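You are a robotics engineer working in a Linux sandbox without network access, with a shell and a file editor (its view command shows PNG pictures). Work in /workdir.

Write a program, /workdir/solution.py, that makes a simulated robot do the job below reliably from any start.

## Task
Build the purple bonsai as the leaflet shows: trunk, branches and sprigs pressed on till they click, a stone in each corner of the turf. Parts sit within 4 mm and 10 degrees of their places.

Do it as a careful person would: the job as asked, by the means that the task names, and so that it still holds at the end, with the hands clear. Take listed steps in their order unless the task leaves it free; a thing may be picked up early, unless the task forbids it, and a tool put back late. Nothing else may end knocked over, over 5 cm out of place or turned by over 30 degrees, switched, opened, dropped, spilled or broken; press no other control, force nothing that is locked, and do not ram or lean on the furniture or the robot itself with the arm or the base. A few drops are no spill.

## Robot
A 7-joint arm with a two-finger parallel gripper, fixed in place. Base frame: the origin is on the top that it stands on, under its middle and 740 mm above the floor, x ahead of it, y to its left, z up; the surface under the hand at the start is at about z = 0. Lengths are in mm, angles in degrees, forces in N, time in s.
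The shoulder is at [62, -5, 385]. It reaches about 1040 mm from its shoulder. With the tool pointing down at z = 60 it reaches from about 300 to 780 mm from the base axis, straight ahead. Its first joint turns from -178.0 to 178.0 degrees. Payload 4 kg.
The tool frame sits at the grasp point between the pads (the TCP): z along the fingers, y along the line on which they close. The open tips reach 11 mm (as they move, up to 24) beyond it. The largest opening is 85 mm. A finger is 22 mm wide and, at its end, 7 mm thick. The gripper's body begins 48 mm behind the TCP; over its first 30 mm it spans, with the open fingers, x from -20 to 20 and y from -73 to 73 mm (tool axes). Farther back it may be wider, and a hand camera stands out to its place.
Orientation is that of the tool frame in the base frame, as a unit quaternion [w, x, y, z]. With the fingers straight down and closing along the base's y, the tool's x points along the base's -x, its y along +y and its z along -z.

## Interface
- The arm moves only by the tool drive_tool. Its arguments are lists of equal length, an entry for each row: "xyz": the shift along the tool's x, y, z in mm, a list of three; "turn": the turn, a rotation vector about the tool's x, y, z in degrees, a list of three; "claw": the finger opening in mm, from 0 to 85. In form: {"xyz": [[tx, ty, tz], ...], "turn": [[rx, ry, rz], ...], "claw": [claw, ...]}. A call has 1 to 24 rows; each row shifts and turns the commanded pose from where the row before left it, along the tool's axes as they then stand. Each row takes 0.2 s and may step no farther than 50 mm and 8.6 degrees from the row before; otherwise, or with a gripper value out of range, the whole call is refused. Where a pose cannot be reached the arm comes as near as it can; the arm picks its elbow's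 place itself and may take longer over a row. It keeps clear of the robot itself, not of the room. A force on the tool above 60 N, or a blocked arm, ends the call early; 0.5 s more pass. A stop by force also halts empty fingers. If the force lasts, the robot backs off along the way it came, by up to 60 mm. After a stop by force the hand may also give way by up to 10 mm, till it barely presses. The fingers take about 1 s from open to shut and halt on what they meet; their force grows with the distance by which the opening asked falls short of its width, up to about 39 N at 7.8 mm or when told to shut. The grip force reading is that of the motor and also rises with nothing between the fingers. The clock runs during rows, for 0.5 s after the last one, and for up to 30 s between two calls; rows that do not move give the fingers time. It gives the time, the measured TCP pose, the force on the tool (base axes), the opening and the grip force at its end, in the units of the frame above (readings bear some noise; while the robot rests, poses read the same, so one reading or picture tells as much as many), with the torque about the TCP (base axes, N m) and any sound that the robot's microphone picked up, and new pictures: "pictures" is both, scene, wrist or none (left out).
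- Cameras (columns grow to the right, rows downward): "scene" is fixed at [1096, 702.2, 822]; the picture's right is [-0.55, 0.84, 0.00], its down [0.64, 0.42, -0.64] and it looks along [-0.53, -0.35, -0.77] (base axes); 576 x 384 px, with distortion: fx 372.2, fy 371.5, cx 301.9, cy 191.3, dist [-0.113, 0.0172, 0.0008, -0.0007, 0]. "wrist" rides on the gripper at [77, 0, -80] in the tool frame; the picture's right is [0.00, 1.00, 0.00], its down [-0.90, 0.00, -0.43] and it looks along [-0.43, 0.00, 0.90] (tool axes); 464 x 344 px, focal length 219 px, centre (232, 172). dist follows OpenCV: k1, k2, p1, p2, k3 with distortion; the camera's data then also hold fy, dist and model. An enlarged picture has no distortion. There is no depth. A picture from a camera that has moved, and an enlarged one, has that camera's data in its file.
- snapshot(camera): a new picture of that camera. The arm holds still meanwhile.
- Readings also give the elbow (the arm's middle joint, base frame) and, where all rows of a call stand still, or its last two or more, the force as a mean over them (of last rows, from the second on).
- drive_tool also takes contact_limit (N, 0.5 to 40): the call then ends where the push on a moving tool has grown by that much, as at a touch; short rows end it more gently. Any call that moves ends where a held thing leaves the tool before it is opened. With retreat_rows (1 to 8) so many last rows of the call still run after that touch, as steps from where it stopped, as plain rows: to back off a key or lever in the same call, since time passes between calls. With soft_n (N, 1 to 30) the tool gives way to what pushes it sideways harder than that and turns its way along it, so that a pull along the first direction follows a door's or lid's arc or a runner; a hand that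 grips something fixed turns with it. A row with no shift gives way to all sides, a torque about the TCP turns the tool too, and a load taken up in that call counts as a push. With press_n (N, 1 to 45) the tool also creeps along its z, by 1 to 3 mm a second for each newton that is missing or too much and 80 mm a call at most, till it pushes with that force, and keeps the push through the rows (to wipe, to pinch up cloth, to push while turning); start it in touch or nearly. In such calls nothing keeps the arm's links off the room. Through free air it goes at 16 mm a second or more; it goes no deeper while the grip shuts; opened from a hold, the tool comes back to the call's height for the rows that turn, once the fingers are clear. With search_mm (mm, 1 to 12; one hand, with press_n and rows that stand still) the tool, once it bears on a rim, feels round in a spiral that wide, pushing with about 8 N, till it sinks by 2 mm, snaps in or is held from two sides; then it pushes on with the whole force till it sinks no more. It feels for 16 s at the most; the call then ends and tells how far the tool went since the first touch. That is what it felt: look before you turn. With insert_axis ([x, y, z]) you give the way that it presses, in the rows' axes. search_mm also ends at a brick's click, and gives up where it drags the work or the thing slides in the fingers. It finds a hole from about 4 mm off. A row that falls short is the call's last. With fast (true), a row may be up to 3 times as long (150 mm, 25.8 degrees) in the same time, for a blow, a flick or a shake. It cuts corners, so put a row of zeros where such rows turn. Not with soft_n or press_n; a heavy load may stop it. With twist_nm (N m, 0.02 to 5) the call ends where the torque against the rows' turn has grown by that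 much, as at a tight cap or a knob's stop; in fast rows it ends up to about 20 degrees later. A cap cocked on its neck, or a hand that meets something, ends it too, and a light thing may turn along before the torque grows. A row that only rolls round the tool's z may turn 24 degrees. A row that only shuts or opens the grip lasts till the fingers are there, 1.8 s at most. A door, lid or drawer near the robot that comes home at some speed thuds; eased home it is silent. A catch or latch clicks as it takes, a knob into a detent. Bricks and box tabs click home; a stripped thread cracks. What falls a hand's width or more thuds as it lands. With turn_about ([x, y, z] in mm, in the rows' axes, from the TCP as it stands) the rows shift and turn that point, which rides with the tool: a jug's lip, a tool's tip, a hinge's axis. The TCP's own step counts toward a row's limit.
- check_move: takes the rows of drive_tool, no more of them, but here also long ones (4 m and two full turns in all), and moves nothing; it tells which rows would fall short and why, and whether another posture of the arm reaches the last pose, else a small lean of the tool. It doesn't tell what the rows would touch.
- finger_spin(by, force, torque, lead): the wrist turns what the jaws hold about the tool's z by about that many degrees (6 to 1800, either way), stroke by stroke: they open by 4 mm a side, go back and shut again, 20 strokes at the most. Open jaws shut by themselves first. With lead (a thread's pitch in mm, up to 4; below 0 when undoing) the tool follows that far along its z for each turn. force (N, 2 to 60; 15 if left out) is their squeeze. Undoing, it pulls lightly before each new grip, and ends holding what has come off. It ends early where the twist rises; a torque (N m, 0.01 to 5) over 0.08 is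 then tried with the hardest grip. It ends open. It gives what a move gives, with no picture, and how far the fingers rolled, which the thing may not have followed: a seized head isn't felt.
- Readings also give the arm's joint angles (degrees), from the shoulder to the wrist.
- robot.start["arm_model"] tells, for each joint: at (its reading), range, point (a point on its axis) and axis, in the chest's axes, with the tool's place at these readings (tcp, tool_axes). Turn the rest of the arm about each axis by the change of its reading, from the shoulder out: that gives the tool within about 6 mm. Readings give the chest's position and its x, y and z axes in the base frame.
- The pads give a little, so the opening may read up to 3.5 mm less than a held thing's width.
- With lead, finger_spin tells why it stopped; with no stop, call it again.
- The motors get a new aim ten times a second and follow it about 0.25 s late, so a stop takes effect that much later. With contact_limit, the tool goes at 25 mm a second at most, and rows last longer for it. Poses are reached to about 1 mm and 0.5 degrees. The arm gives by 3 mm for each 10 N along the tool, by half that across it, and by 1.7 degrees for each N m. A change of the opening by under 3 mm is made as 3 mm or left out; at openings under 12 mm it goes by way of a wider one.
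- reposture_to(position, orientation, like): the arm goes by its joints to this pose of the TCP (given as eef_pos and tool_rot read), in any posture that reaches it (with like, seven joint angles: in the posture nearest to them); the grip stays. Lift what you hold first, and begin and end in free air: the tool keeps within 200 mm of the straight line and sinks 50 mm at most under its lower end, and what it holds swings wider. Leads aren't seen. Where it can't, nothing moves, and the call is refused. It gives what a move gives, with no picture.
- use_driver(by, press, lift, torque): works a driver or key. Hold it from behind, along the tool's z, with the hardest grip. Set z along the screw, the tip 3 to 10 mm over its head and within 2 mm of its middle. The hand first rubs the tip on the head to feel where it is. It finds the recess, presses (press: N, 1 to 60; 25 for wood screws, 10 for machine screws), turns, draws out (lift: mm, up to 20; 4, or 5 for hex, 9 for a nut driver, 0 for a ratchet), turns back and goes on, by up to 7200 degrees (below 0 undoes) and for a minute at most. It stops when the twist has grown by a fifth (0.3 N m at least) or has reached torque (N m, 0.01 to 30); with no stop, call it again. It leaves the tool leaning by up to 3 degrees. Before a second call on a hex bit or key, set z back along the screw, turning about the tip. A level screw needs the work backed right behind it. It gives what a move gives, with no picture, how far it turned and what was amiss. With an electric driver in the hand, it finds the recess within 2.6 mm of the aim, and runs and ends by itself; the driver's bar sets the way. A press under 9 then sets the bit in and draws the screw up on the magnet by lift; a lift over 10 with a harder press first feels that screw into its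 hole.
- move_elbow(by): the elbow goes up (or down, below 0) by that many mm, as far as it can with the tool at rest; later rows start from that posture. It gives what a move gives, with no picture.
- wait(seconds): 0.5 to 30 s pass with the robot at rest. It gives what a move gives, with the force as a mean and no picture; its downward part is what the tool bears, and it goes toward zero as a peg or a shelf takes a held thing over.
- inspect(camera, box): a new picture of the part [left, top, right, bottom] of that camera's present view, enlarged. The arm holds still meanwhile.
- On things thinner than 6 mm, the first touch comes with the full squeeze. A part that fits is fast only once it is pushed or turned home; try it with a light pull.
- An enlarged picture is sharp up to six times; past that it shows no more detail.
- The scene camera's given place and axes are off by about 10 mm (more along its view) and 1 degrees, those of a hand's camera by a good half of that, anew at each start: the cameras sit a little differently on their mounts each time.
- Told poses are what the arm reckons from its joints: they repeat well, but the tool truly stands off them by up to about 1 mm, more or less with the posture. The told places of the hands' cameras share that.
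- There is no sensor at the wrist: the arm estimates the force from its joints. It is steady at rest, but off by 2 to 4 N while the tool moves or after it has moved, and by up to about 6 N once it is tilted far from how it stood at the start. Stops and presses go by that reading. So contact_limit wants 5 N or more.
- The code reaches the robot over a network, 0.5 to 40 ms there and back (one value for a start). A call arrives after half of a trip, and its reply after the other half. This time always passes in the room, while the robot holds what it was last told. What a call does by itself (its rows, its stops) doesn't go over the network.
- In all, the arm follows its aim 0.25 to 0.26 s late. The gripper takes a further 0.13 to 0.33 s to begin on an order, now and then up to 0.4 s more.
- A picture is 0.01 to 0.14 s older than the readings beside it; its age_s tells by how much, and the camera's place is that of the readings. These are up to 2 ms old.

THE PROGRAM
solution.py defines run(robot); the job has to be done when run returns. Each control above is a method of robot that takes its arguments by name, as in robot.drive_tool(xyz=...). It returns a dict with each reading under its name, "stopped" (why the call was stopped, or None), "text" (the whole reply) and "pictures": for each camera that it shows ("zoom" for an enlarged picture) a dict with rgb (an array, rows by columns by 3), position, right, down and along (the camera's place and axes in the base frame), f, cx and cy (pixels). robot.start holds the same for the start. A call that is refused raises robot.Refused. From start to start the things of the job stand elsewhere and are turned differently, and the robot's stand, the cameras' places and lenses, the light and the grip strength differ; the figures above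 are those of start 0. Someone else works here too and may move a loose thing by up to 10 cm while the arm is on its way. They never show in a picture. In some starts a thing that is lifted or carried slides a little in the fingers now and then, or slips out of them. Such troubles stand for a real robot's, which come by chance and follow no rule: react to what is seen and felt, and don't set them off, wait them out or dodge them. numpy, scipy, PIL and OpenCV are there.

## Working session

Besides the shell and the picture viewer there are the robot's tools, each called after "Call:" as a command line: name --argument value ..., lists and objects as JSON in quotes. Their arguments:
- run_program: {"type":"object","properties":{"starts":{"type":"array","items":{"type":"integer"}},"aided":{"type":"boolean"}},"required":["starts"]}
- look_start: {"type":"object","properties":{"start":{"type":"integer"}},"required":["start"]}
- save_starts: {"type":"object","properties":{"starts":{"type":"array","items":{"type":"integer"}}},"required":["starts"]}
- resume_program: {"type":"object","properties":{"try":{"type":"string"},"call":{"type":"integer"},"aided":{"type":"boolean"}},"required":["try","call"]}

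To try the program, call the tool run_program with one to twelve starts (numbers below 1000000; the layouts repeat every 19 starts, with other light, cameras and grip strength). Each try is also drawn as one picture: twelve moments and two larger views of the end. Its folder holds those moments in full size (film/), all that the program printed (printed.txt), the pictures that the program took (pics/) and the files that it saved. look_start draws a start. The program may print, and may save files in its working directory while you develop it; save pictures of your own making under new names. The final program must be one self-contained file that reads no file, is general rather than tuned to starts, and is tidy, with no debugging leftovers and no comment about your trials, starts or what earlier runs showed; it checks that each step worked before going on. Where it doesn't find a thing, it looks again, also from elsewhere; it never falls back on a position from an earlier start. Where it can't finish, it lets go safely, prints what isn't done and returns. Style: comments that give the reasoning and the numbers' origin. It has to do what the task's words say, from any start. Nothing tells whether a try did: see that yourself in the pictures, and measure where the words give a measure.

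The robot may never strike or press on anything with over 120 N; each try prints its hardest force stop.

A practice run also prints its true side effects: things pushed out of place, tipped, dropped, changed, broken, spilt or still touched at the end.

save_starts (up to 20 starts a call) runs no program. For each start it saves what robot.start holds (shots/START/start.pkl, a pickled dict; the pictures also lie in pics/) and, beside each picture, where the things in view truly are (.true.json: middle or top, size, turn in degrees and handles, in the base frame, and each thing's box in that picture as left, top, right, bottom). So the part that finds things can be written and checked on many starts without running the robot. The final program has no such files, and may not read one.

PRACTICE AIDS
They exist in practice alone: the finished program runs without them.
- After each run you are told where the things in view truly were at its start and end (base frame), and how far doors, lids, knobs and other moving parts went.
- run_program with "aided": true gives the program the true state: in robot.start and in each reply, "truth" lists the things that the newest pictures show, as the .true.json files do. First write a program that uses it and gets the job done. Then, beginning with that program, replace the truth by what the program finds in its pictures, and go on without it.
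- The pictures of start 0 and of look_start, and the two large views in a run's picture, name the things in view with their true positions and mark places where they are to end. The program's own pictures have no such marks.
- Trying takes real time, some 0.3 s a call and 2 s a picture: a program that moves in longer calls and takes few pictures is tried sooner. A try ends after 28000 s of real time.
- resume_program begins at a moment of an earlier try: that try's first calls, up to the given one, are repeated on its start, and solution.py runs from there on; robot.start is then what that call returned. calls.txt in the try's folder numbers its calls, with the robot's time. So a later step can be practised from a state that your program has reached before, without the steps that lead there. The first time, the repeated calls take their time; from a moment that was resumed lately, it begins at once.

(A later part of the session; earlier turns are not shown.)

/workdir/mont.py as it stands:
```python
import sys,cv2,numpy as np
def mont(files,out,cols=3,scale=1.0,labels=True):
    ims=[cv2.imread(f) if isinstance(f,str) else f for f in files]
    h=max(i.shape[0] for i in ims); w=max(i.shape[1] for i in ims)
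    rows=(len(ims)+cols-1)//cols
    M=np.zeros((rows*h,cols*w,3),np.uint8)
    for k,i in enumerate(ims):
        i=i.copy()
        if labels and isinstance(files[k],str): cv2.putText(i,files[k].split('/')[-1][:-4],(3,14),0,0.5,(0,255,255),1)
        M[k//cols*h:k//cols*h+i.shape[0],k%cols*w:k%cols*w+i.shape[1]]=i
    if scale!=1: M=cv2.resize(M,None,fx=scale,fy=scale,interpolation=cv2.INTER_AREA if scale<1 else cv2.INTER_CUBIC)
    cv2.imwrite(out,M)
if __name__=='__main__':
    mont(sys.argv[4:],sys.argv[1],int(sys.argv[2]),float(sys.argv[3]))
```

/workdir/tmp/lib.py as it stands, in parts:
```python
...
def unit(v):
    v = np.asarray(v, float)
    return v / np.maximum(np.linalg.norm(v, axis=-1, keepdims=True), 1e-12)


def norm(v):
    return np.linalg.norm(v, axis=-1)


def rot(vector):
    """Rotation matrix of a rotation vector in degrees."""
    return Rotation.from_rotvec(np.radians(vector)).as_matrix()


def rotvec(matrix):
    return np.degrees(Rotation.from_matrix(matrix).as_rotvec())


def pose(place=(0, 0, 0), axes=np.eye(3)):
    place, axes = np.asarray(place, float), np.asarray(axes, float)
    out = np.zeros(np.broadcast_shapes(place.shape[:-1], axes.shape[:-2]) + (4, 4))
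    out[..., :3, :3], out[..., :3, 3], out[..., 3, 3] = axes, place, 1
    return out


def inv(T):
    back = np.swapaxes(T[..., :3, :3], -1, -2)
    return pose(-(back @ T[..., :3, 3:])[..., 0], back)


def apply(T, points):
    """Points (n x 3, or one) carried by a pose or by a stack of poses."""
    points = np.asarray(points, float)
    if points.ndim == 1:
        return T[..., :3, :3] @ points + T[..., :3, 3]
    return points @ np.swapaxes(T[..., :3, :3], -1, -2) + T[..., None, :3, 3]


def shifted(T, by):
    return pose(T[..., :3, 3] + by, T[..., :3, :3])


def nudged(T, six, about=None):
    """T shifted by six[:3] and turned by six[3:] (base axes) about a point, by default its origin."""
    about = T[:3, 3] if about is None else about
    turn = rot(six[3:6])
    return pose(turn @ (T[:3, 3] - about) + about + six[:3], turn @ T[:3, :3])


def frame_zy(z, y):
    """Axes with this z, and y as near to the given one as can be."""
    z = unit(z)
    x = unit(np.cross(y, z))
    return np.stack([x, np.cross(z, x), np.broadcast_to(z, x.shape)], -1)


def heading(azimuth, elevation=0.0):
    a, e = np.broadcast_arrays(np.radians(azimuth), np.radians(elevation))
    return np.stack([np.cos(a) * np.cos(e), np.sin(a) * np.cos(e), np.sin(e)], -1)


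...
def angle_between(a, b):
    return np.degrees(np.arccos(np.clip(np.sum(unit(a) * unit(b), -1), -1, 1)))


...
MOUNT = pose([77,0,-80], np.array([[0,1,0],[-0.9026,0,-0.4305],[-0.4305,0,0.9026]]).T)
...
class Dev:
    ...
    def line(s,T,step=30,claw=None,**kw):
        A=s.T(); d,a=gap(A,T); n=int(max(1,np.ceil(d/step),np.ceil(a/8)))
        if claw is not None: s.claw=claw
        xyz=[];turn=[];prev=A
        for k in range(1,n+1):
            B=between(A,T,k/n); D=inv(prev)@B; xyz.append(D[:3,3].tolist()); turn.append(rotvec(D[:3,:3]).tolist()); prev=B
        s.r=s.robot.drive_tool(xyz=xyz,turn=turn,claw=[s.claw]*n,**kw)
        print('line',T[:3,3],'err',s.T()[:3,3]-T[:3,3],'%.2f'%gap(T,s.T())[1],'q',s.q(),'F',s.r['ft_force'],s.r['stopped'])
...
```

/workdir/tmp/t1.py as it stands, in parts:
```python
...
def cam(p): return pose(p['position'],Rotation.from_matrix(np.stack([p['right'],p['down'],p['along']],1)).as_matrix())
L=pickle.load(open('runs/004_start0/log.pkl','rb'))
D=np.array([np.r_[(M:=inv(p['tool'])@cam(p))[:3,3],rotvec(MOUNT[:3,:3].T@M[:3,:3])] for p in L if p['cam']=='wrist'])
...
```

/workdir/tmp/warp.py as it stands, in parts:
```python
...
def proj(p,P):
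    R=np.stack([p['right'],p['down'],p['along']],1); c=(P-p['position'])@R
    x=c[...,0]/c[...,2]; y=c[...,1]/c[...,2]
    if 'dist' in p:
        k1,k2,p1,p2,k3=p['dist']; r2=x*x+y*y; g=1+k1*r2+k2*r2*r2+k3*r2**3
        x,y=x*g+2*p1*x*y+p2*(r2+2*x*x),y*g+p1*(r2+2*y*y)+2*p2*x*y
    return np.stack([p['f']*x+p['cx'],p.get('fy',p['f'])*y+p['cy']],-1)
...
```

View /workdir/tmp/m.png

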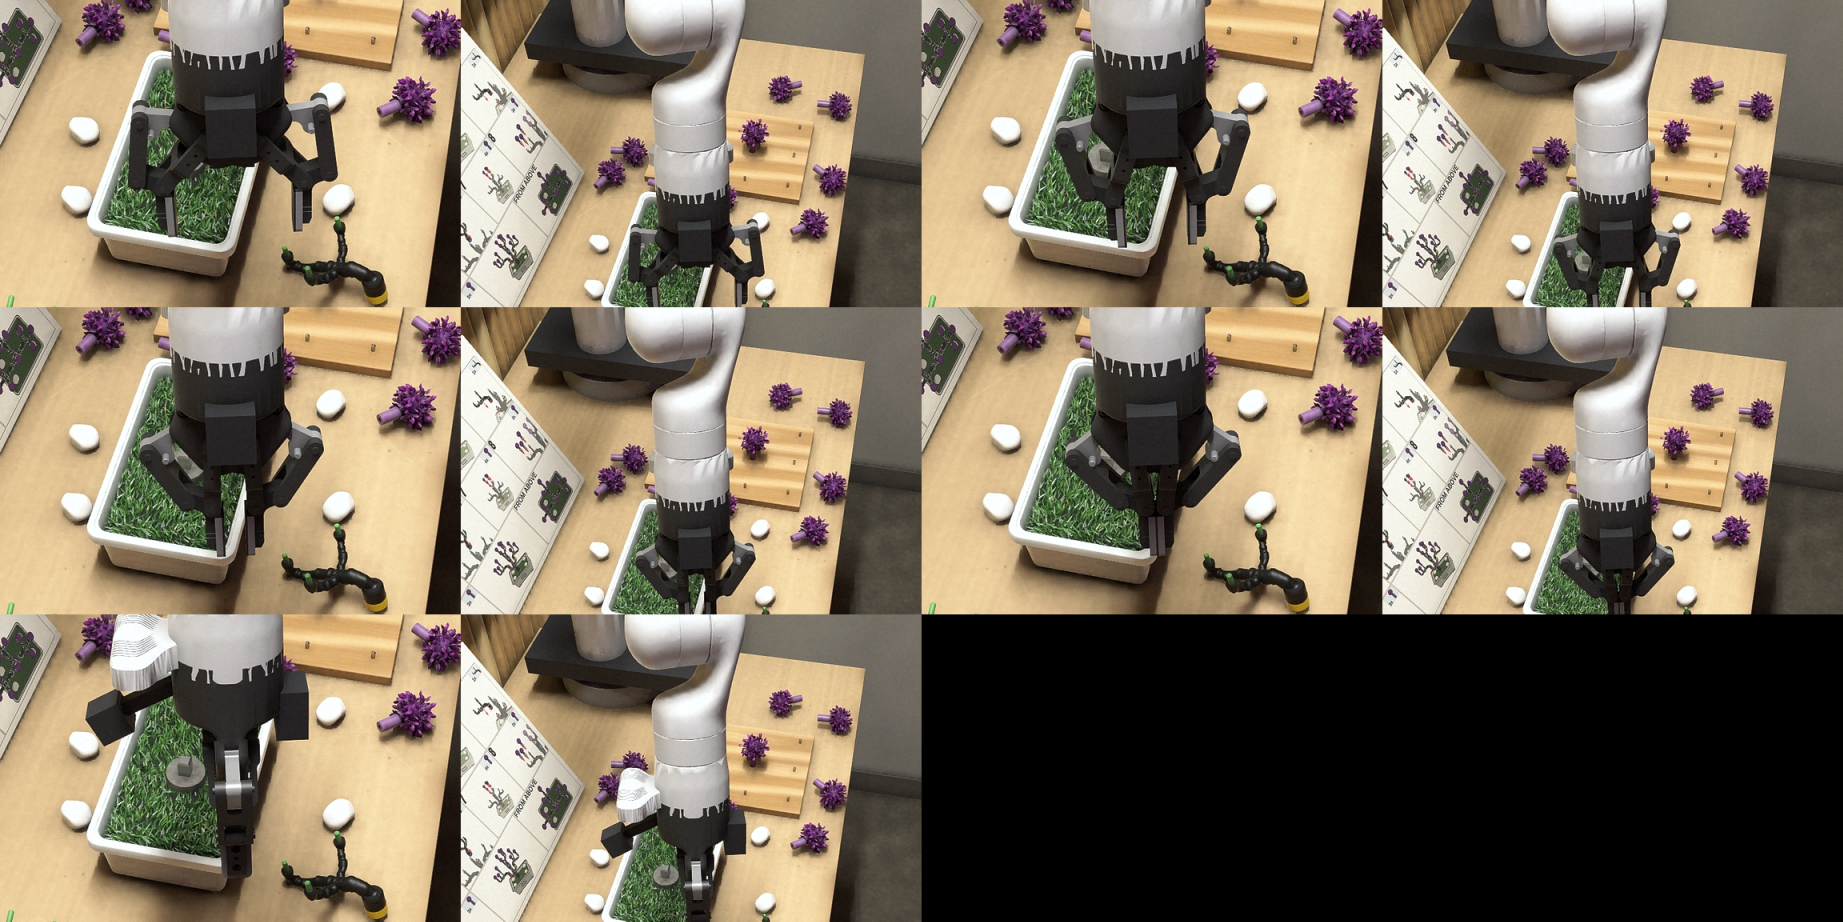

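View /workdir/tmp/m2.png

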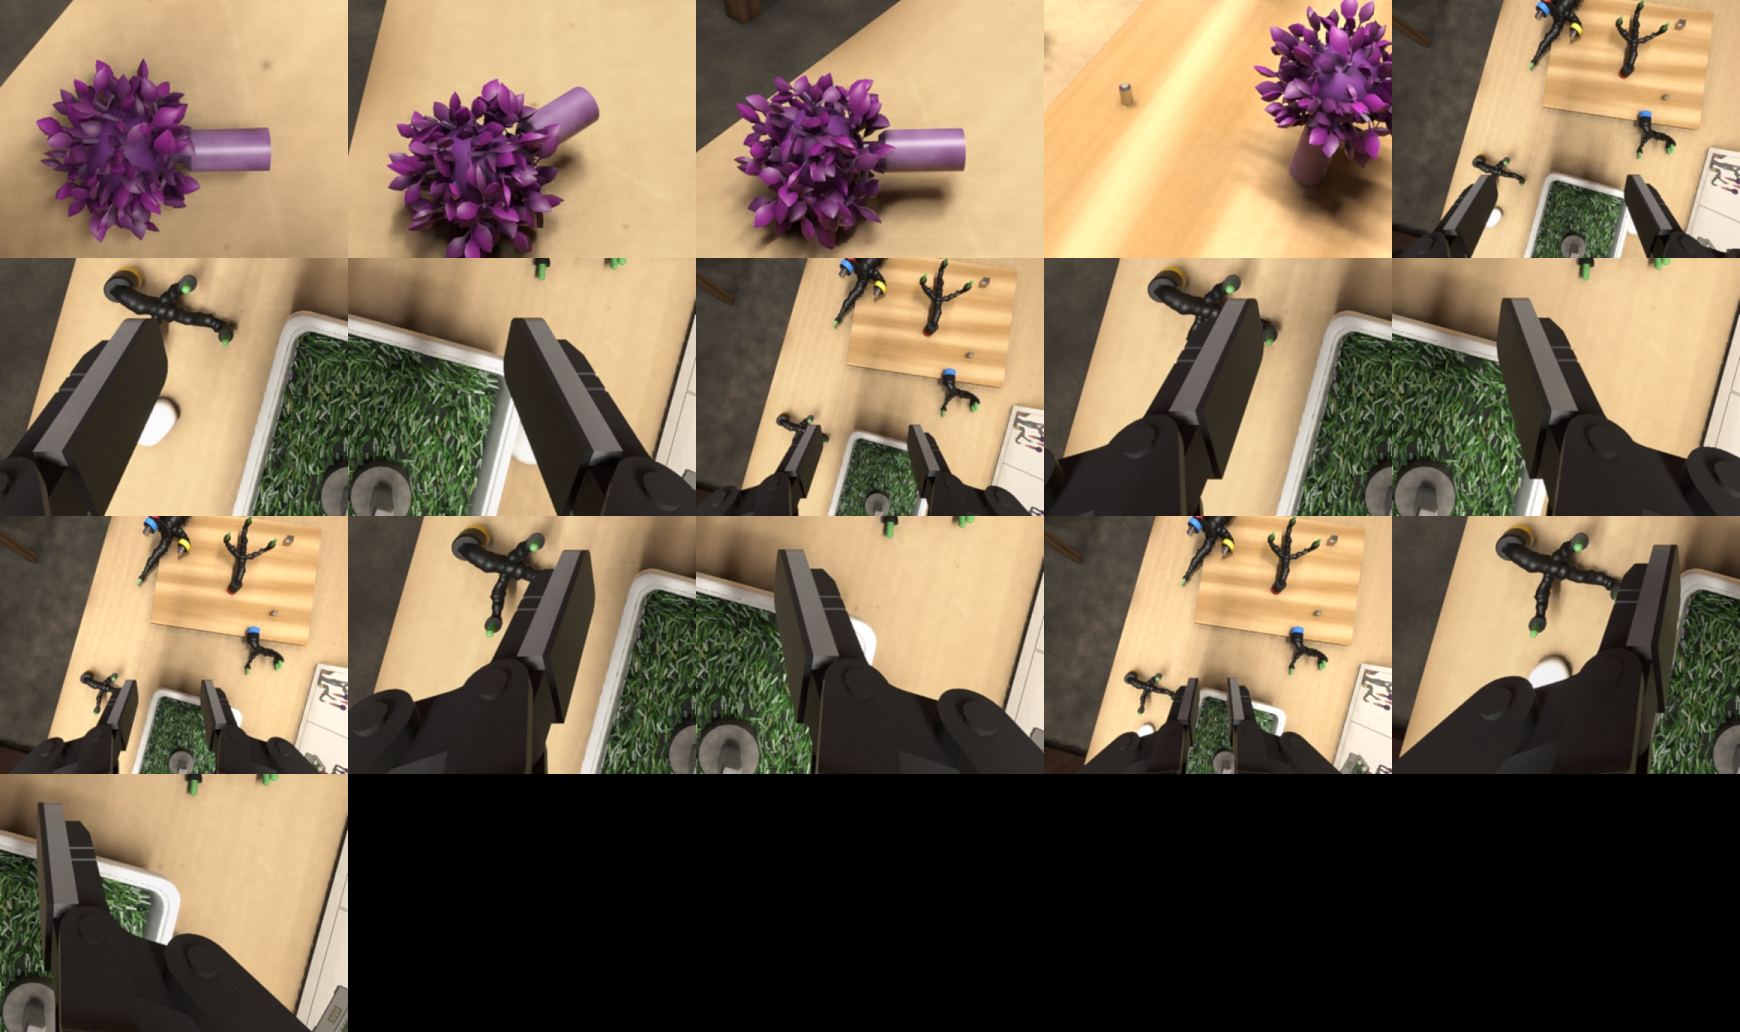

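```bash
cd /workdir; cat > tmp/t2.py <<'E'
import sys; sys.path.insert(0,'/workdir/tmp')
from warp import *
np.set_printoptions(precision=2)
def cam(p): return pose(p['position'],Rotation.from_matrix(np.stack([p['right'],p['down'],p['along']],1)).as_matrix())
L=pickle.load(open('runs/004_start0/log.pkl','rb'))
D=np.array([(cam(p)@inv(MOUNT))[:3,3]-p['tool'][:3,3] for p in L if p['cam']=='wrist']); print(D.mean(0),D.std(0))
L=pickle.load(open('runs/005_start19/log.pkl','rb'))
D=np.array([(cam(p)@inv(MOUNT))[:3,3]-p['tool'][:3,3] for p in L if p['cam']=='wrist']); print(D.mean(0),D.std(0))
H=[p for p in L if p['tag']=='hand']
ims=[]
def rect(p,ax,res,zr,ar):
    A,Z=np.meshgrid(np.arange(-ar,ar,res),np.arange(zr[0],zr[1],res))
    P=np.zeros(A.shape+(3,)); P[...,ax]=A; P[...,2]=Z
    uv=proj(p,P@p['tool'][:3,:3].T+p['tool'][:3,3]).astype(np.float32)-.5
    im=cv2.remap((255*(p['rgb'][...,::-1]/255)**.6).astype(np.uint8),uv[...,0],uv[...,1],cv2.INTER_CUBIC)
    st=20 if res<.6 else 40
    for a in range(-ar//st*st,ar,st): cv2.line(im,(int((a+ar)/res),0),(int((a+ar)/res),2000),(255,255,0),1); cv2.putText(im,str(a),(int((a+ar)/res),10),0,.35,(0,0,255))
    for z in range(zr[0],zr[1],st): cv2.line(im,(0,int((z-zr[0])/res)),(2000,int((z-zr[0])/res)),(255,255,0),1); cv2.putText(im,str(z),(0,int((z-zr[0])/res)),0,.35,(0,0,255))
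    return im
for i in (0,2,6): ims.append(rect(H[i],1,.4,(-160,60),120))
ims.append(rect(H[8],0,.4,(-160,60),120)); ims.append(rect(H[9],0,.7,(-320,60),160)); ims.append(rect(H[1],1,.7,(-320,60),160))
mont(ims,'tmp/m.png',3)
print([angle_between(H[i]['along'],H[i]['tool'][:3,2]) for i in (0,8)])
E
python3 tmp/t2.py
```

```text
[-0.04  1.2  -0.03] [0.19 0.15 0.18]
[0.21 1.15 0.16] [0.2  0.12 0.1 ]
[np.float64(55.09084425128847), np.float64(54.94588693951464)]
```

View /workdir/tmp/m.png

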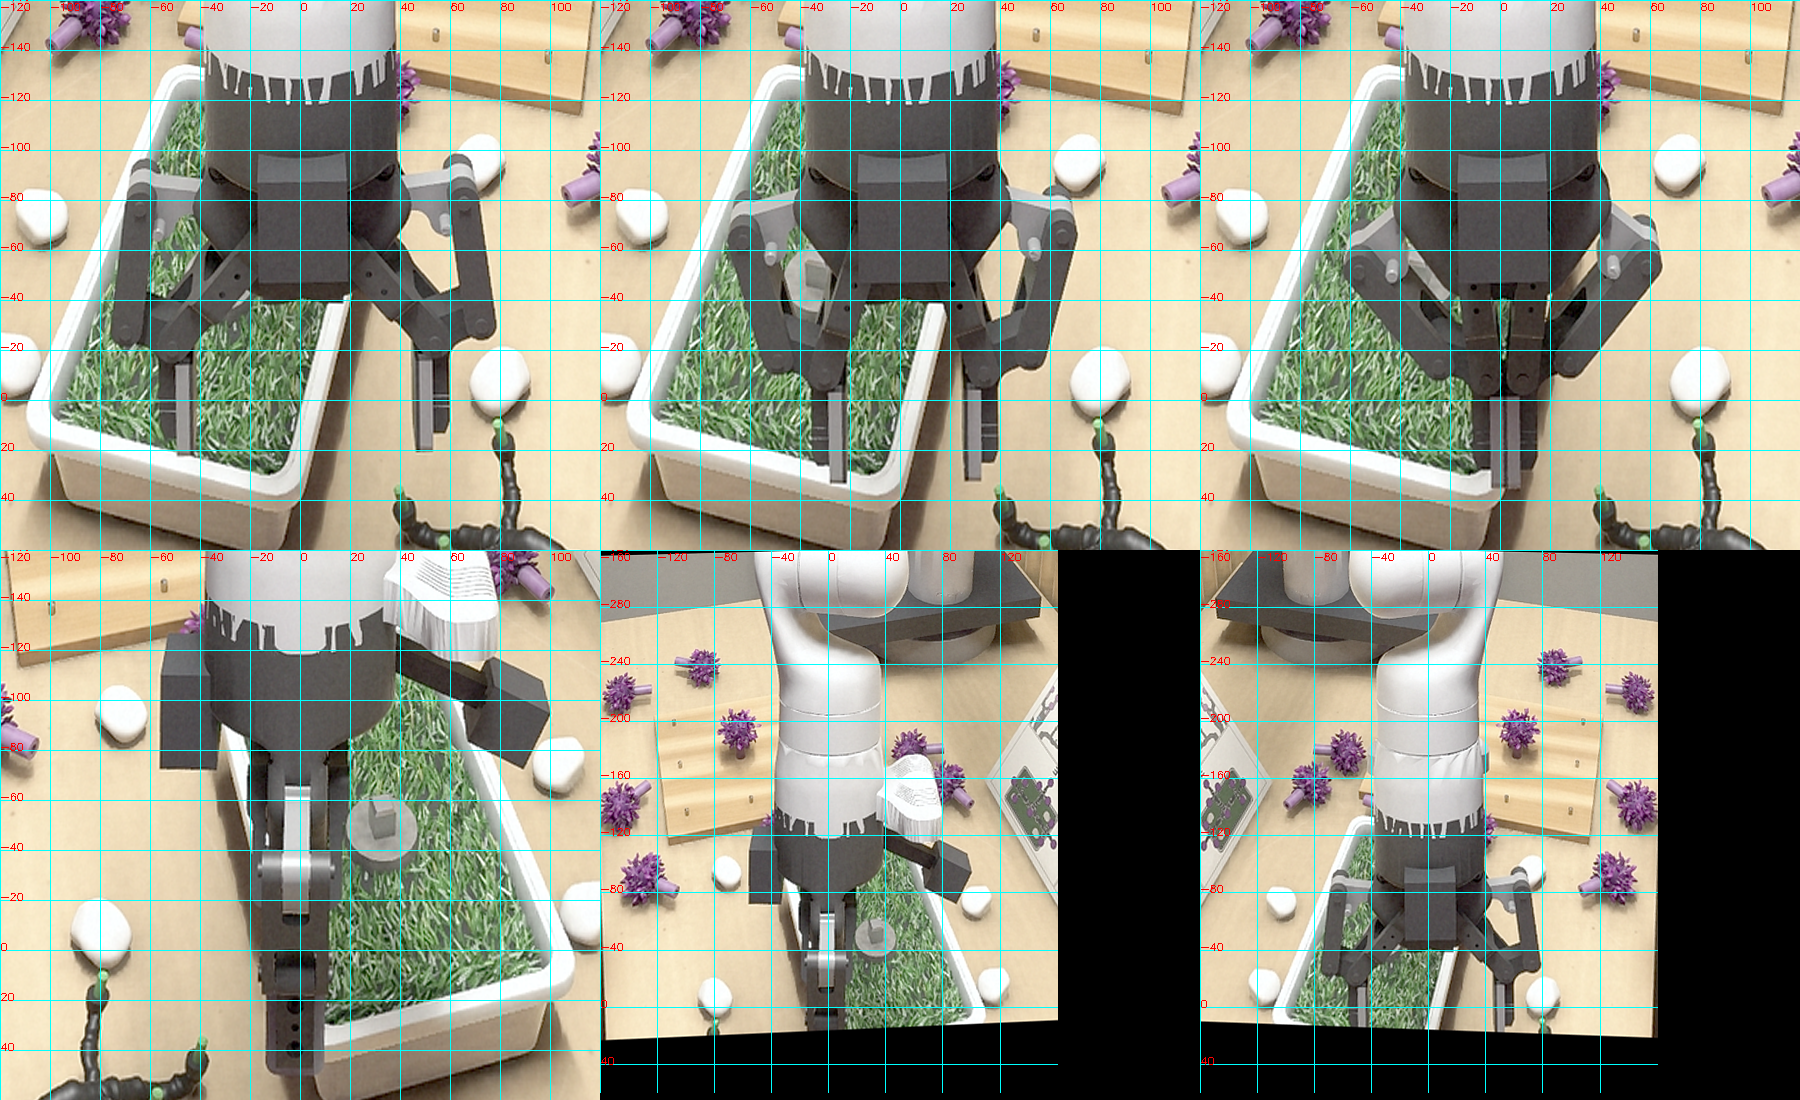

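```bash
cd /workdir
cat > tmp/ba.py <<'E'
import sys; sys.path.insert(0,'/workdir/tmp')
from lib import *
np.set_printoptions(precision=2)
def cam(p): return pose(p['position'],Rotation.from_matrix(np.stack([p['right'],p['down'],p['along']],1)).as_matrix())
L=pickle.load(open('runs/004_start0/log.pkl','rb'))
V=[p for p in L[1:11]]
sift=cv2.SIFT_create(1500,enable_precise_upscale=True)
F=[sift.detectAndCompute(cv2.cvtColor(p['rgb'],cv2.COLOR_RGB2GRAY),None) for p in V]
C=[cam(p) for p in V]
def run(off):
  obs=[]
  for i in range(len(V)):
    for j in range(i+1,len(V)):
      if (i-j)%2: continue
      m=cv2.BFMatcher().knnMatch(F[i][1],F[j][1],k=2); m=[a for a,b in m if a.distance<.75*b.distance]
      if len(m)<10: continue
      m=m[:120]
      a=np.array([F[i][0][x.queryIdx].pt for x in m])+off; b=np.array([F[j][0][x.trainIdx].pt for x in m])+off
      n=lambda p,uv: unit(np.c_[(uv-[p['cx'],p['cy']])/p['f'],np.ones(len(uv))])
      obs.append((i,j,n(V[i],a),n(V[j],b)))
  def res(x,pv,ret=False):
    X=pose(x[:3],rot(x[3:6])); out=[]; pts=[]
    Cs=[nudged(C[k],x[6+6*(k//2):12+6*(k//2)],V[k]['tool'][:3,3])@X for k in range(len(V))]
    for i,j,a,b in obs:
        da=a@Cs[i][:3,:3].T; db=b@Cs[j][:3,:3].T; t=Cs[j][:3,3]-Cs[i][:3,3]
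        if norm(t)<30:
            ta=(70-Cs[i][2,3])/da[:,2]; tb=(70-Cs[j][2,3])/db[:,2]
            e=(Cs[i][:3,3]+ta[:,None]*da-Cs[j][:3,3]-tb[:,None]*db)[:,:2].ravel()*(1 if i%2 else 0); out.append(e/0.3)
        else:
            n=unit(np.cross(da,db)); out.append((n@t)/(0.15 if i%2 else 0.5))
    out.append((x[6:].reshape(-1,6)/(pv*np.array([1,1,1,.15,.15,.15]))).ravel()*3); out.append(x[:6]/[5,5,5,.6,.6,.6])
    return np.concatenate(out)
  for pv in (0.01,0.5):
    r=least_squares(res,np.zeros(36),args=(pv,),loss='cauchy',f_scale=2); print(off,pv,r.x[:6],np.median(np.abs(r.fun)),r.cost); 
    if pv>.1: print(r.x[6:].reshape(-1,6))
run(0.5); run(0)
E
python3 tmp/ba.py
```

```text
0.5 0.01 [ 2.4  -3.1   9.79 -0.35 -0.02 -0.2 ] 0.10631793739122009 3727.052095967978Traceback (most recent call last):
  File "/workdir/tmp/ba.py", line 36, in <module>
    run(0.5); run(0)
    ~~~^^^^^
  File "/workdir/tmp/ba.py", line 34, in run
    r=least_squares(res,np.zeros(36),args=(pv,),loss='cauchy',f_scale=2); print(off,pv,r.x[:6],np.median(np.abs(r.fun)),r.cost);
    return func(*args, **kwargs)
    result = trf(vector_fun.fun, vector_fun.jac, x0, f0, J0, lb, ub, ftol, xtol,
                 gtol, max_nfev, x_scale, loss_function, tr_solver,
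                 tr_options.copy(), verbose, callback=callback_wrapped)
    return trf_no_bounds(
        fun, jac, x0, f0, J0, ftol, xtol, gtol, max_nfev, x_scale,
        loss_function, tr_solver, tr_options, verbose, callback=callback)
    cost_new = loss_function(f_new, cost_only=True)
    loss(z, rho, cost_only=cost_only)
    ~~~~^^^^^^^^^^^^^^^^^^^^^^^^^^^^^
    rho[0] = np.log1p(z)
    ~~~^^^
ValueError: could not broadcast input array from shape (2332,) into shape (1919,)
```

```bash
cd /workdir; sed -i 's/if norm(t)<30:/if norm(C[j][:3,3]-C[i][:3,3])<30:/' tmp/ba.py; python3 tmp/ba.py
```

```text
0.5 0.01 [ 2.4  -3.1   9.79 -0.35 -0.02 -0.2 ] 0.10631793739122009 3727.052095967978
0.5 0.5 [ -0.11  -0.29 301.95   0.09   0.35  -0.  ] 0.007942298400877082 95.09237394876247
[[ -0.15  -0.65   0.23  -0.01   0.01  -0.  ]
 [ -0.01   0.03   0.1    0.     0.    -0.  ]
 [  0.1    0.01  -0.34   0.    -0.01   0.  ]
 [  7.91  -7.93 -17.31  -0.    -0.    -0.  ]
 [  5.12   0.13 -20.67   0.01  -0.    -0.  ]]
0 0.01 [ 1.69 -3.13 11.23 -0.39  0.14 -0.1 ] 0.1053943839890703 3737.46709954952
0 0.5 [ -0.11  -0.29 301.95   0.07   0.37  -0.  ] 0.007809906209830566 95.1121238948574
[[ -0.15  -0.65   0.23  -0.01   0.01  -0.  ]
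 [ -0.01   0.03   0.1    0.     0.    -0.  ]
 [  0.1    0.01  -0.34   0.    -0.01   0.  ]
 [  7.91  -7.93 -17.31  -0.    -0.    -0.  ]
 [  5.12   0.13 -20.67   0.01  -0.    -0.  ]]
```

```bash
cd /workdir; cat > src/20_vision.py <<'E'
# ---------------------------------------------------------------- pictures and model fitting

# The hand camera's nominal place and axes (right, down, along) in the tool frame, from the robot's description.
NOMINAL_MOUNT = pose([77, 0, -80], frame_zy([-0.4305, 0, 0.9026], [-0.9026, 0, -0.4305]))

# For each colour, the mix of red, green and blue that drops across its outline against wood, turf or black.
COLOUR_MIX = {
    "black": (-0.7, -0.3, 0), "white": (0, 0.2, 0.8), "grey": (0.5, 0, 0.5), "green": (-1.0, 1.3, -0.3),
    "red": (0.8, -1.0, 0.2), "yellow": (0.4, 0.6, -1.2), "blue": (-0.7, 0, 0.7), "lilac": (0.2, -1.5, 1.3),
    "hidden": (0, 0, 0),  # hides what is behind it, but its own outline is not trusted
}
COLOURS = list(COLOUR_MIX)


class View:
    """A picture with its camera. The hand camera's views also know the tool pose they were taken from."""

    def __init__(self, picture, tool=None, mount=None, opening=85.0):
        self.rgb = picture["rgb"].astype(np.float32)
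        self.size = np.array(self.rgb.shape[1::-1])
        self.focal = np.array([picture["f"], picture.get("fy", picture["f"])])
        self.centre = np.array([picture["cx"], picture["cy"]]) - 0.5  # told from the corner of the first pixel
        self.dist = np.array(picture.get("dist", [0] * 5), float)
        self.tool, self.opening = tool, opening
        self.pose = told_camera(picture) if tool is None else tool @ mount

    def project(self, points):
        """Pixels and depths of points."""
        local = (points - self.pose[:3, 3]) @ self.pose[:3, :3]
        depth = local[..., 2]
        flat = local[..., :2] / np.maximum(depth, 1.0)[..., None]
        if self.dist.any():
            r2 = np.minimum(np.sum(flat ** 2, -1, keepdims=True), 2.0)
            flat = flat * (1 + self.dist[0] * r2 + self.dist[1] * r2 ** 2)
        return flat * self.focal + self.centre, depth

    def rays(self, pixels):
        bent = (np.asarray(pixels, float) - self.centre) / self.focal
        flat = bent
        for _ in range(8 if self.dist.any() else 0):
            r2 = np.sum(flat ** 2, -1, keepdims=True)
            flat = bent / (1 + self.dist[0] * r2 + self.dist[1] * r2 ** 2)
        return unit(np.concatenate([flat, np.ones_like(flat[..., :1])], -1) @ self.pose[:3, :3].T)

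    def on_level(self, pixels, z):
        """Where the rays of these pixels meet the level z."""
        rays = self.rays(pixels)
        return self.pose[:3, 3] + rays * ((z - self.pose[2, 3]) / np.minimum(rays[..., 2], -0.02))[..., None]

    def shows(self, points, border=2):
        pixels, depth = self.project(points)
        return (depth > 5) & np.all((pixels >= border) & (pixels <= self.size - 1 - border), -1)


def told_camera(picture):
    axes = np.stack([picture["right"], picture["down"], picture["along"]], 1)
    return pose(picture["position"], Rotation.from_matrix(axes).as_matrix())


def sample(image, pixels, outside=None):
    """The image's values at pixel positions of any shape, interpolated."""
    flat = np.ascontiguousarray(np.clip(pixels, -1e4, 1e4), np.float32).reshape(-1, 2)
    width = 1024  # remap wants a two-dimensional map of moderate size
    grid = np.zeros((len(flat) // width + 1, width, 2), np.float32)
    grid.reshape(-1, 2)[:len(flat)] = flat
    mode = dict(borderMode=cv2.BORDER_REPLICATE) if outside is None else dict(borderValue=(outside,) * 4)
    values = cv2.remap(image, grid, None, cv2.INTER_LINEAR, **mode)
    return values.reshape((-1,) + image.shape[2:])[:len(flat)].reshape(pixels.shape[:-1] + image.shape[2:])


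def ring(centre, radius, count=32):
    return np.asarray(centre, float) + radius * heading(np.arange(count) * 360.0 / count)


def drum(x, y, low, high, radius, top_radius=None, count=32):
    """The corners of an upright cylinder or cone."""
    return np.vstack([ring([x, y, low], radius, count), ring([x, y, high], top_radius or radius, count)])


def block(xs, ys, zs):
    return np.array([[x, y, z] for x in xs for y in ys for z in zs], float)


class Shape:
    """What a thing looks like: convex solids (colour, corners) and black limbs, chains of balls (x, y, z, radius)."""

    def __init__(self, solids, limbs=()):
        self.solids = [(COLOURS.index(colour), np.asarray(corners, float)) for colour, corners in solids]
        self.limbs = [np.asarray(limb, float) for limb in limbs]

    def pieces(self, eye):
        """Convex pieces (colour, corners) that have the thing's outline as seen from this point of its frame."""
        out = list(self.solids)
        circle = ring([0, 0, 0], 1.0, 16)
        for limb in self.limbs:
            facing = frame_zy(limb[:, :3] - eye, unit([0.31, 0.83, 0.47]))
            discs = limb[:, None, :3] + limb[:, 3, None, None] * (circle @ np.swapaxes(facing, 1, 2))
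            out += [(COLOURS.index("black"), discs[k:k + 2].reshape(-1, 3)) for k in range(len(limb) - 1)]
        return out


class Body:
    """A shape at a pose: in the base frame or, if held, in the tool frame. A fit may move it by about `play`
    (three shifts, three turns, one standard deviation, along its frame's parent axes); None keeps it still."""

    def __init__(self, shape, at, play=None, held=False, pivot=(0, 0, 0)):
        self.shape, self.pose, self.held, self.pivot = shape, at, held, np.array(pivot, float)
        self.play = None if play is None else np.array(play, float)
        self.match, self.seen, self.spread = 0.0, 0, np.full(6, np.inf)

    def placed(self, view):
        return view.tool @ self.pose if self.held else self.pose


def paint(view, bodies):
    """Paints the bodies' pieces from far to near. Returns the picture of piece numbers (-1: none) and the pieces
    as (body number, piece number, colour, corners, pixels, outline's corner numbers)."""
    pieces = []
    for number, body in enumerate(bodies):
        T = body.placed(view)
        for index, (colour, corners) in enumerate(body.shape.pieces(apply(inv(T), view.pose[:3, 3]))):
            corners = apply(T, corners)
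            pixels, depth = view.project(corners)
            if depth.min() > 5 and (pixels.max(0) > 0).all() and (pixels.min(0) < view.size).all():
                hull = cv2.convexHull(pixels.astype(np.float32), returnPoints=False)[:, 0]
                pieces.append((norm(corners.mean(0) - view.pose[:3, 3]), (number, index, colour, corners, pixels, hull)))
    pieces = [piece for _, piece in sorted(pieces, key=lambda p: -p[0])]
    label = np.full(view.size[::-1], -1, np.int32)
    for k, (_, _, _, _, pixels, hull) in enumerate(pieces):
        cv2.fillConvexPoly(label, np.round(np.clip(pixels[hull], -3e4, 3e4) * 16).astype(np.int32), k, shift=4)
    return label, pieces


def outline(view, bodies, spacing=4.0):
    """Points along the visible outlines, a few pixels apart, as a dict of arrays; None if there are none."""
    label, pieces = paint(view, bodies)
    rows = []
    for k, (number, index, colour, corners, pixels, hull) in enumerate(pieces):
        if COLOURS[colour] == "hidden" or len(hull) < 3:
            continue
        after = np.roll(hull, -1)
        side = pixels[after] - pixels[hull]
        length = norm(side)
        ends = np.cumsum(length)
        along = np.arange((k * 0.618 % 1) * spacing, ends[-1], spacing)
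        edge = np.searchsorted(ends, along)
        share = 1 - (ends[edge] - along) / np.maximum(length[edge], 1e-9)
        rows.append(np.column_stack([
            corners[hull[edge]] + share[:, None] * (corners[after[edge]] - corners[hull[edge]]),
            unit(side[edge, ::-1] * [1, -1]), np.tile([number, index, colour], (len(edge), 1)),
            hull[edge], after[edge], share]))
    if not rows:
        return None
    rows = np.vstack(rows)
    rows = rows[view.shows(rows[:, :3], 5)]
    pixels, normal, colour = view.project(rows[:, :3])[0], rows[:, 3:5], rows[:, 7]
    colour_of = np.array([p[2] for p in pieces] + [-1])

    def colour_at(offset):
        u, v = np.round(pixels + offset * normal).astype(int).T
        return colour_of[label[v, u]]

    # An edge between black and a colour is measured once, from the colour's side.
    outside, hidden = colour_at(1.6), COLOURS.index("hidden")
    free = np.where(colour == COLOURS.index("black"), (outside < 0) & (colour_at(3.5) < 0), (outside != colour) & (outside != hidden))
    rows = rows[free & (colour_at(-1.2) == colour)]
    if len(rows) == 0:
        return None
    return dict(point=rows[:, :3], normal=rows[:, 3:5], body=rows[:, 5].astype(int), piece=rows[:, 6].astype(int),
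                colour=rows[:, 7].astype(int), corners=rows[:, 8:10].astype(int), share=rows[:, 10])


def measure_outline(view, bodies, reach):
    """The outline's points, each with how far outside it (pixels, within reach mm) the picture has its edge,
    how clear that edge is (0 to 1) and how that distance changes as the point moves (pixels per mm)."""
    o = outline(view, bodies)
    if o is None:
        return None
    pixels, depth = view.project(o["point"])
    o["scale"] = view.focal[0] / depth
    step = np.maximum(reach * o["scale"] / 10, 0.4)
    ticks = np.arange(-12, 13)
    line = sample(view.rgb, pixels[:, None] + (step[:, None] * ticks)[..., None] * o["normal"][:, None])
    profile = np.einsum("nkc,nc->nk", line, np.array(list(COLOUR_MIX.values()))[o["colour"]])
    drop = np.pad(profile[:, :-4] + profile[:, 1:-3] - profile[:, 3:-1] - profile[:, 4:], ((0, 0), (2, 2)), "edge") / 2
    best = np.clip(np.argmax(drop * np.exp(-0.5 * (ticks / 9) ** 2), 1), 3, 21)
    left, middle, right = (drop[np.arange(len(best)), best + k] for k in (-1, 0, 1))
    fine = np.clip(0.5 * (right - left) / np.maximum(2 * middle - left - right, 1e-3), -1, 1)
    o["offset"] = (ticks[best] + fine) * step
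    o["clear"] = np.clip((middle / np.minimum(step / 0.7, 1) - 8) / 30, 0, 1)  # grain makes drops of up to 8 levels
    slope = np.sum(o["normal"] * (pixels - view.centre) / view.focal, 1)
    o["pull"] = o["scale"][:, None] * (np.column_stack([o["normal"], -slope]) @ view.pose[:3, :3].T)
    return o


def twist_rows(o, rows, about, axes=np.eye(3)):
    """How the offsets of these rows change with a shift (mm) and a turn (degrees) about a point, along given axes."""
    pull = o["pull"][rows]
    return np.hstack([pull @ axes, np.radians(np.cross(o["point"][rows] - about, pull)) @ axes])


ARM_PLAY = np.array([0.4, 0.4, 0.4, 0.06, 0.06, 0.06])  # how far a told tool pose is off, from posture to posture
MOUNT_PLAY = np.array([6, 6, 8, 0.7, 0.7, 0.7])  # the hand camera's mounting error, from the robot's description


def fit(bodies, views, reaches=(3, 2, 1.2, 0.8, 0.6), mount=None, hand=None, view_play=ARM_PLAY):
    """Moves the bodies till their outlines lie on the pictures' edges, searching less far in each round.
    Each view's tool pose may give a little. With a mount, that is fitted too and returned.
    hand(opening) gives the body of the gripper, which hides things and marks the mount."""
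    count = len(bodies)
    first_view = 6 * count + 6
    play = np.concatenate([np.full(6, 1e-4) if b.play is None else b.play for b in bodies]
                          + [MOUNT_PLAY if mount is not None else np.full(6, 1e-4)]
                          + [np.r_[view_play, 0.4] for _ in views])  # the last: blur fattens outlines, in pixels
    state = np.zeros(len(play))
    starts, tools = [b.pose for b in bodies], [v.tool for v in views]
    cameras = [v.pose for v in views]
    first_mount = mount
    for reach in list(reaches) + [None]:
        H, g = np.diag(play ** -2.0), -state / play ** 2
        good, seen = np.zeros(count + 1), np.zeros(count + 1)
        for k, view in enumerate(views):
            cast = [b for b in bodies] + ([hand(view.opening)] if hand and view.tool is not None else [])
            o = measure_outline(view, cast, reach or reaches[-1])
            if o is None:
                continue
            J = np.zeros((len(o["offset"]), len(play)))
            column = first_view + 7 * k
            for number, body in enumerate(cast):
                rows = o["body"] == number
                if number < count:
                    J[rows, 6 * number:6 * number + 6] = twist_rows(
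                        o, rows, apply(body.placed(view), body.pivot), view.tool[:3, :3] if body.held else np.eye(3))
                if not body.held:
                    J[rows, column:column + 6] = -twist_rows(o, rows, (cameras[k] if tools[k] is None else tools[k])[:3, 3])
            if view.tool is not None:
                J[:, 6 * count:first_view] = -twist_rows(o, slice(None), view.pose[:3, 3], view.tool[:3, :3])
            J[:, column + 6] = 1
            error = o["offset"] - state[column + 6]
            width = np.maximum(0.3 * (reach or reaches[-1]) * o["scale"], 0.5)
            weight = o["clear"] / (1 + (error / width) ** 2) ** 2 / np.maximum(width, 1.0) ** 2
            H += J.T @ (J * weight[:, None])
            g += J.T @ (weight * error)
            np.add.at(good, o["body"], (o["clear"] > 0.2) & (np.abs(error) < np.maximum(0.55 * o["scale"], 0.9)))
            np.add.at(seen, o["body"], 1)
        if reach is None:
            break
        state += np.linalg.solve(H, g)
        for number, body in enumerate(bodies):
            body.pose = nudged(starts[number], state[6 * number:6 * number + 6], apply(starts[number], body.pivot))
        if mount is not None:
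            mount = nudged(first_mount, state[6 * count:first_view])
        for k, view in enumerate(views):
            give = state[first_view + 7 * k:]
            if tools[k] is None:
                view.pose = nudged(cameras[k], give)
            else:
                view.tool = nudged(tools[k], give)
                view.pose = view.tool @ (inv(tools[k]) @ cameras[k] if mount is None else mount)
    spread = np.sqrt(np.diag(np.linalg.inv(H)))
    for number, body in enumerate(bodies):
        body.seen, body.match = int(seen[number]), good[number] / max(seen[number], 1)
        body.spread = spread[6 * number:6 * number + 6]
    for view, tool, camera in zip(views, tools, cameras):
        view.fitted = view.pose
        view.tool, view.pose = tool, camera if mount is None or tool is None else tool @ mount
    return mount


E
cat > src/30_hand.py <<'E'
# ---------------------------------------------------------------- the gripper

def tip_depth(opening):
    """How far the fingertips reach beyond the TCP: they ride on 57 mm links, from 11 mm when open to 24 when shut."""
    return np.sqrt(57.15 ** 2 - (opening / 2 - 5.5) ** 2) - 32.55


def hand_boxes(opening):
    """The hand as boxes (low corner, high corner) in the tool frame, measured in pictures of it. Pads come first."""
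    h, t = opening / 2, tip_depth(opening)
    finger = [[(-11, h, t - 38), (11, h + 6.5, t)],  # pad
              [(-8, h + 6.5, t - 38), (8, h + 14, t - 6)],  # the finger behind it
              [(-19.5, h, t - 56), (19.5, h + 17, t - 38)],  # inner knuckle
              [(-14, h + 17, t - 56), (14, h + 33, t - 39)],  # outer knuckle
              [(-20, 0, -95), (20, max(h + 33, 66), t - 56 if opening > 60 else -48)]]  # linkage and palm
    finger[4][0] = (-20, h, -95)
    boxes = []
    for low, high in finger:
        boxes += [[low, high], [(low[0], -high[1], low[2]), (high[0], -low[1], high[2])]]
    boxes += [[(-20, -43, -95), (20, 43, -50)],  # palm
              [(-32, -40, -100), (32, 40, -62)],  # housing
              [(-38, -38, -250), (38, 38, -92)],  # wrist
              [(-57, -19, -122), (-36, 19, -80)],  # box on the wrist's back
              [(36, -20, -125), (101, 20, -74)],  # hand camera and its bracket
              [(30, -47, -178), (82, 47, -125)]]  # the arm's own camera housing
    return np.array(boxes, float)


def hand_body(opening, pads="hidden"):
    """The fingers as the hand camera sees them. They hide a little more than their boxes, which are not exact."""
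    solids = []
    for k, (low, high) in enumerate(hand_boxes(opening)[:8]):
        grow = 0.0 if k < 2 and pads != "hidden" else 1.0
        solids.append((pads if k < 2 else "hidden", block(*zip(low - grow, high + grow))))
    return Body(Shape(solids), np.eye(4), held=True)


E
cat > dev.py <<'E'
# offline helpers
import sys,os,glob,pickle,json,time
src=''.join(open(f).read() for f in sorted(glob.glob('/workdir/src/*.py')))
exec(compile(src,'src','exec'),globals())
from mont import mont
np.set_printoptions(precision=2,suppress=True,linewidth=170)
def logview(p,mount=None,bias=0):
    if p['cam']=='scene': return View(p)
    tool=shifted(told_camera(p)@inv(NOMINAL_MOUNT),-np.asarray(bias))
    return View(p,tool,NOMINAL_MOUNT if mount is None else mount,p['grip'])
def draw(view,bodies,k=1,gamma=0.7,fitted=True):
    keep=view.pose,view.tool
    if fitted and hasattr(view,'fitted'):
        if view.tool is not None: view.tool=view.fitted@inv(view.pose)@view.tool
        view.pose=view.fitted
    im=(255*(view.rgb[...,::-1]/255)**gamma).astype(np.uint8)
    im=cv2.resize(im,None,fx=k,fy=k,interpolation=cv2.INTER_CUBIC)
    o=outline(view,bodies,3)
    if o is not None:
        for u in view.project(o['point'])[0]:
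            u=(u+.5)*k-.5; im[int(round(u[1])),int(round(u[0]))]=(255,255,0)
            if k>1: im[int(round(u[1])),int(round(u[0]))-1]=(255,255,0)
    view.pose,view.tool=keep
    return im
def six(M,N=None): 
    N=NOMINAL_MOUNT if N is None else N
    return np.r_[M[:3,3]-N[:3,3],rotvec(M[:3,:3]@N[:3,:3].T)]
E
cat > tmp/t3.py <<'E'
import sys; sys.path.insert(0,'/workdir')
from dev import *
L=pickle.load(open('runs/005_start19/log.pkl','rb'))
F=[p for p in L if p['tag']=='fingers']
# pixel convention: zoom against the plain picture
sift=cv2.SIFT_create(1500,enable_precise_upscale=True)
L4=pickle.load(open('runs/004_start0/log.pkl','rb'))
for a,b in ((F[0],F[1]),(F[3],F[5]),(L4[1],L4[2]),(L4[3],L4[4])):
    va,vb=View(a),View(b)
    uv=np.stack(np.meshgrid(np.arange(464),np.arange(344)),-1).astype(float)
    w=sample(va.rgb,va.project(vb.pose[:3,3]+100*vb.rays(uv))[0]).mean(2); z=cv2.GaussianBlur(vb.rgb.mean(2),(0,0),0.6*b['f']/a['f'])
    W=np.eye(2,3,dtype=np.float32); cv2.findTransformECC(z[20:-20,20:-20],w[20:-20,20:-20],W,cv2.MOTION_AFFINE); print(b['f']/a['f'],W.ravel(), (W@[212,152,1]-[212,152])/(b['f']/a['f']))
V=[logview(p) for p in F[:12] if p['f']>300]
pads=lambda w: hand_body(w,'black')
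M=fit([],V,reaches=(8,6,4,3,2,1,.5,.3,.2),mount=NOMINAL_MOUNT,hand=pads); print(six(M))
mont([draw(v,[pads(v.opening)],1,0.5) for v in V],'tmp/m.png',4)
E
python3 tmp/t3.py
```

```text
2.4395253308991327 [ 1.   -0.    0.03 -0.    1.    0.44] [0.01 0.03]
2.4395253308991327 [ 1.    0.   -0.05  0.    1.    0.59] [-0.08  0.27]
5.2250114103149246 [ 1.    0.   -0.84  0.    1.   -0.25] [-0.04  0.01]
5.227749885896851 [ 1.   -0.   -0.77 -0.    1.   -0.32] [-0.01 -0.01]
[ 3.05  2.42  6.66  0.19 -0.45 -0.65]
```

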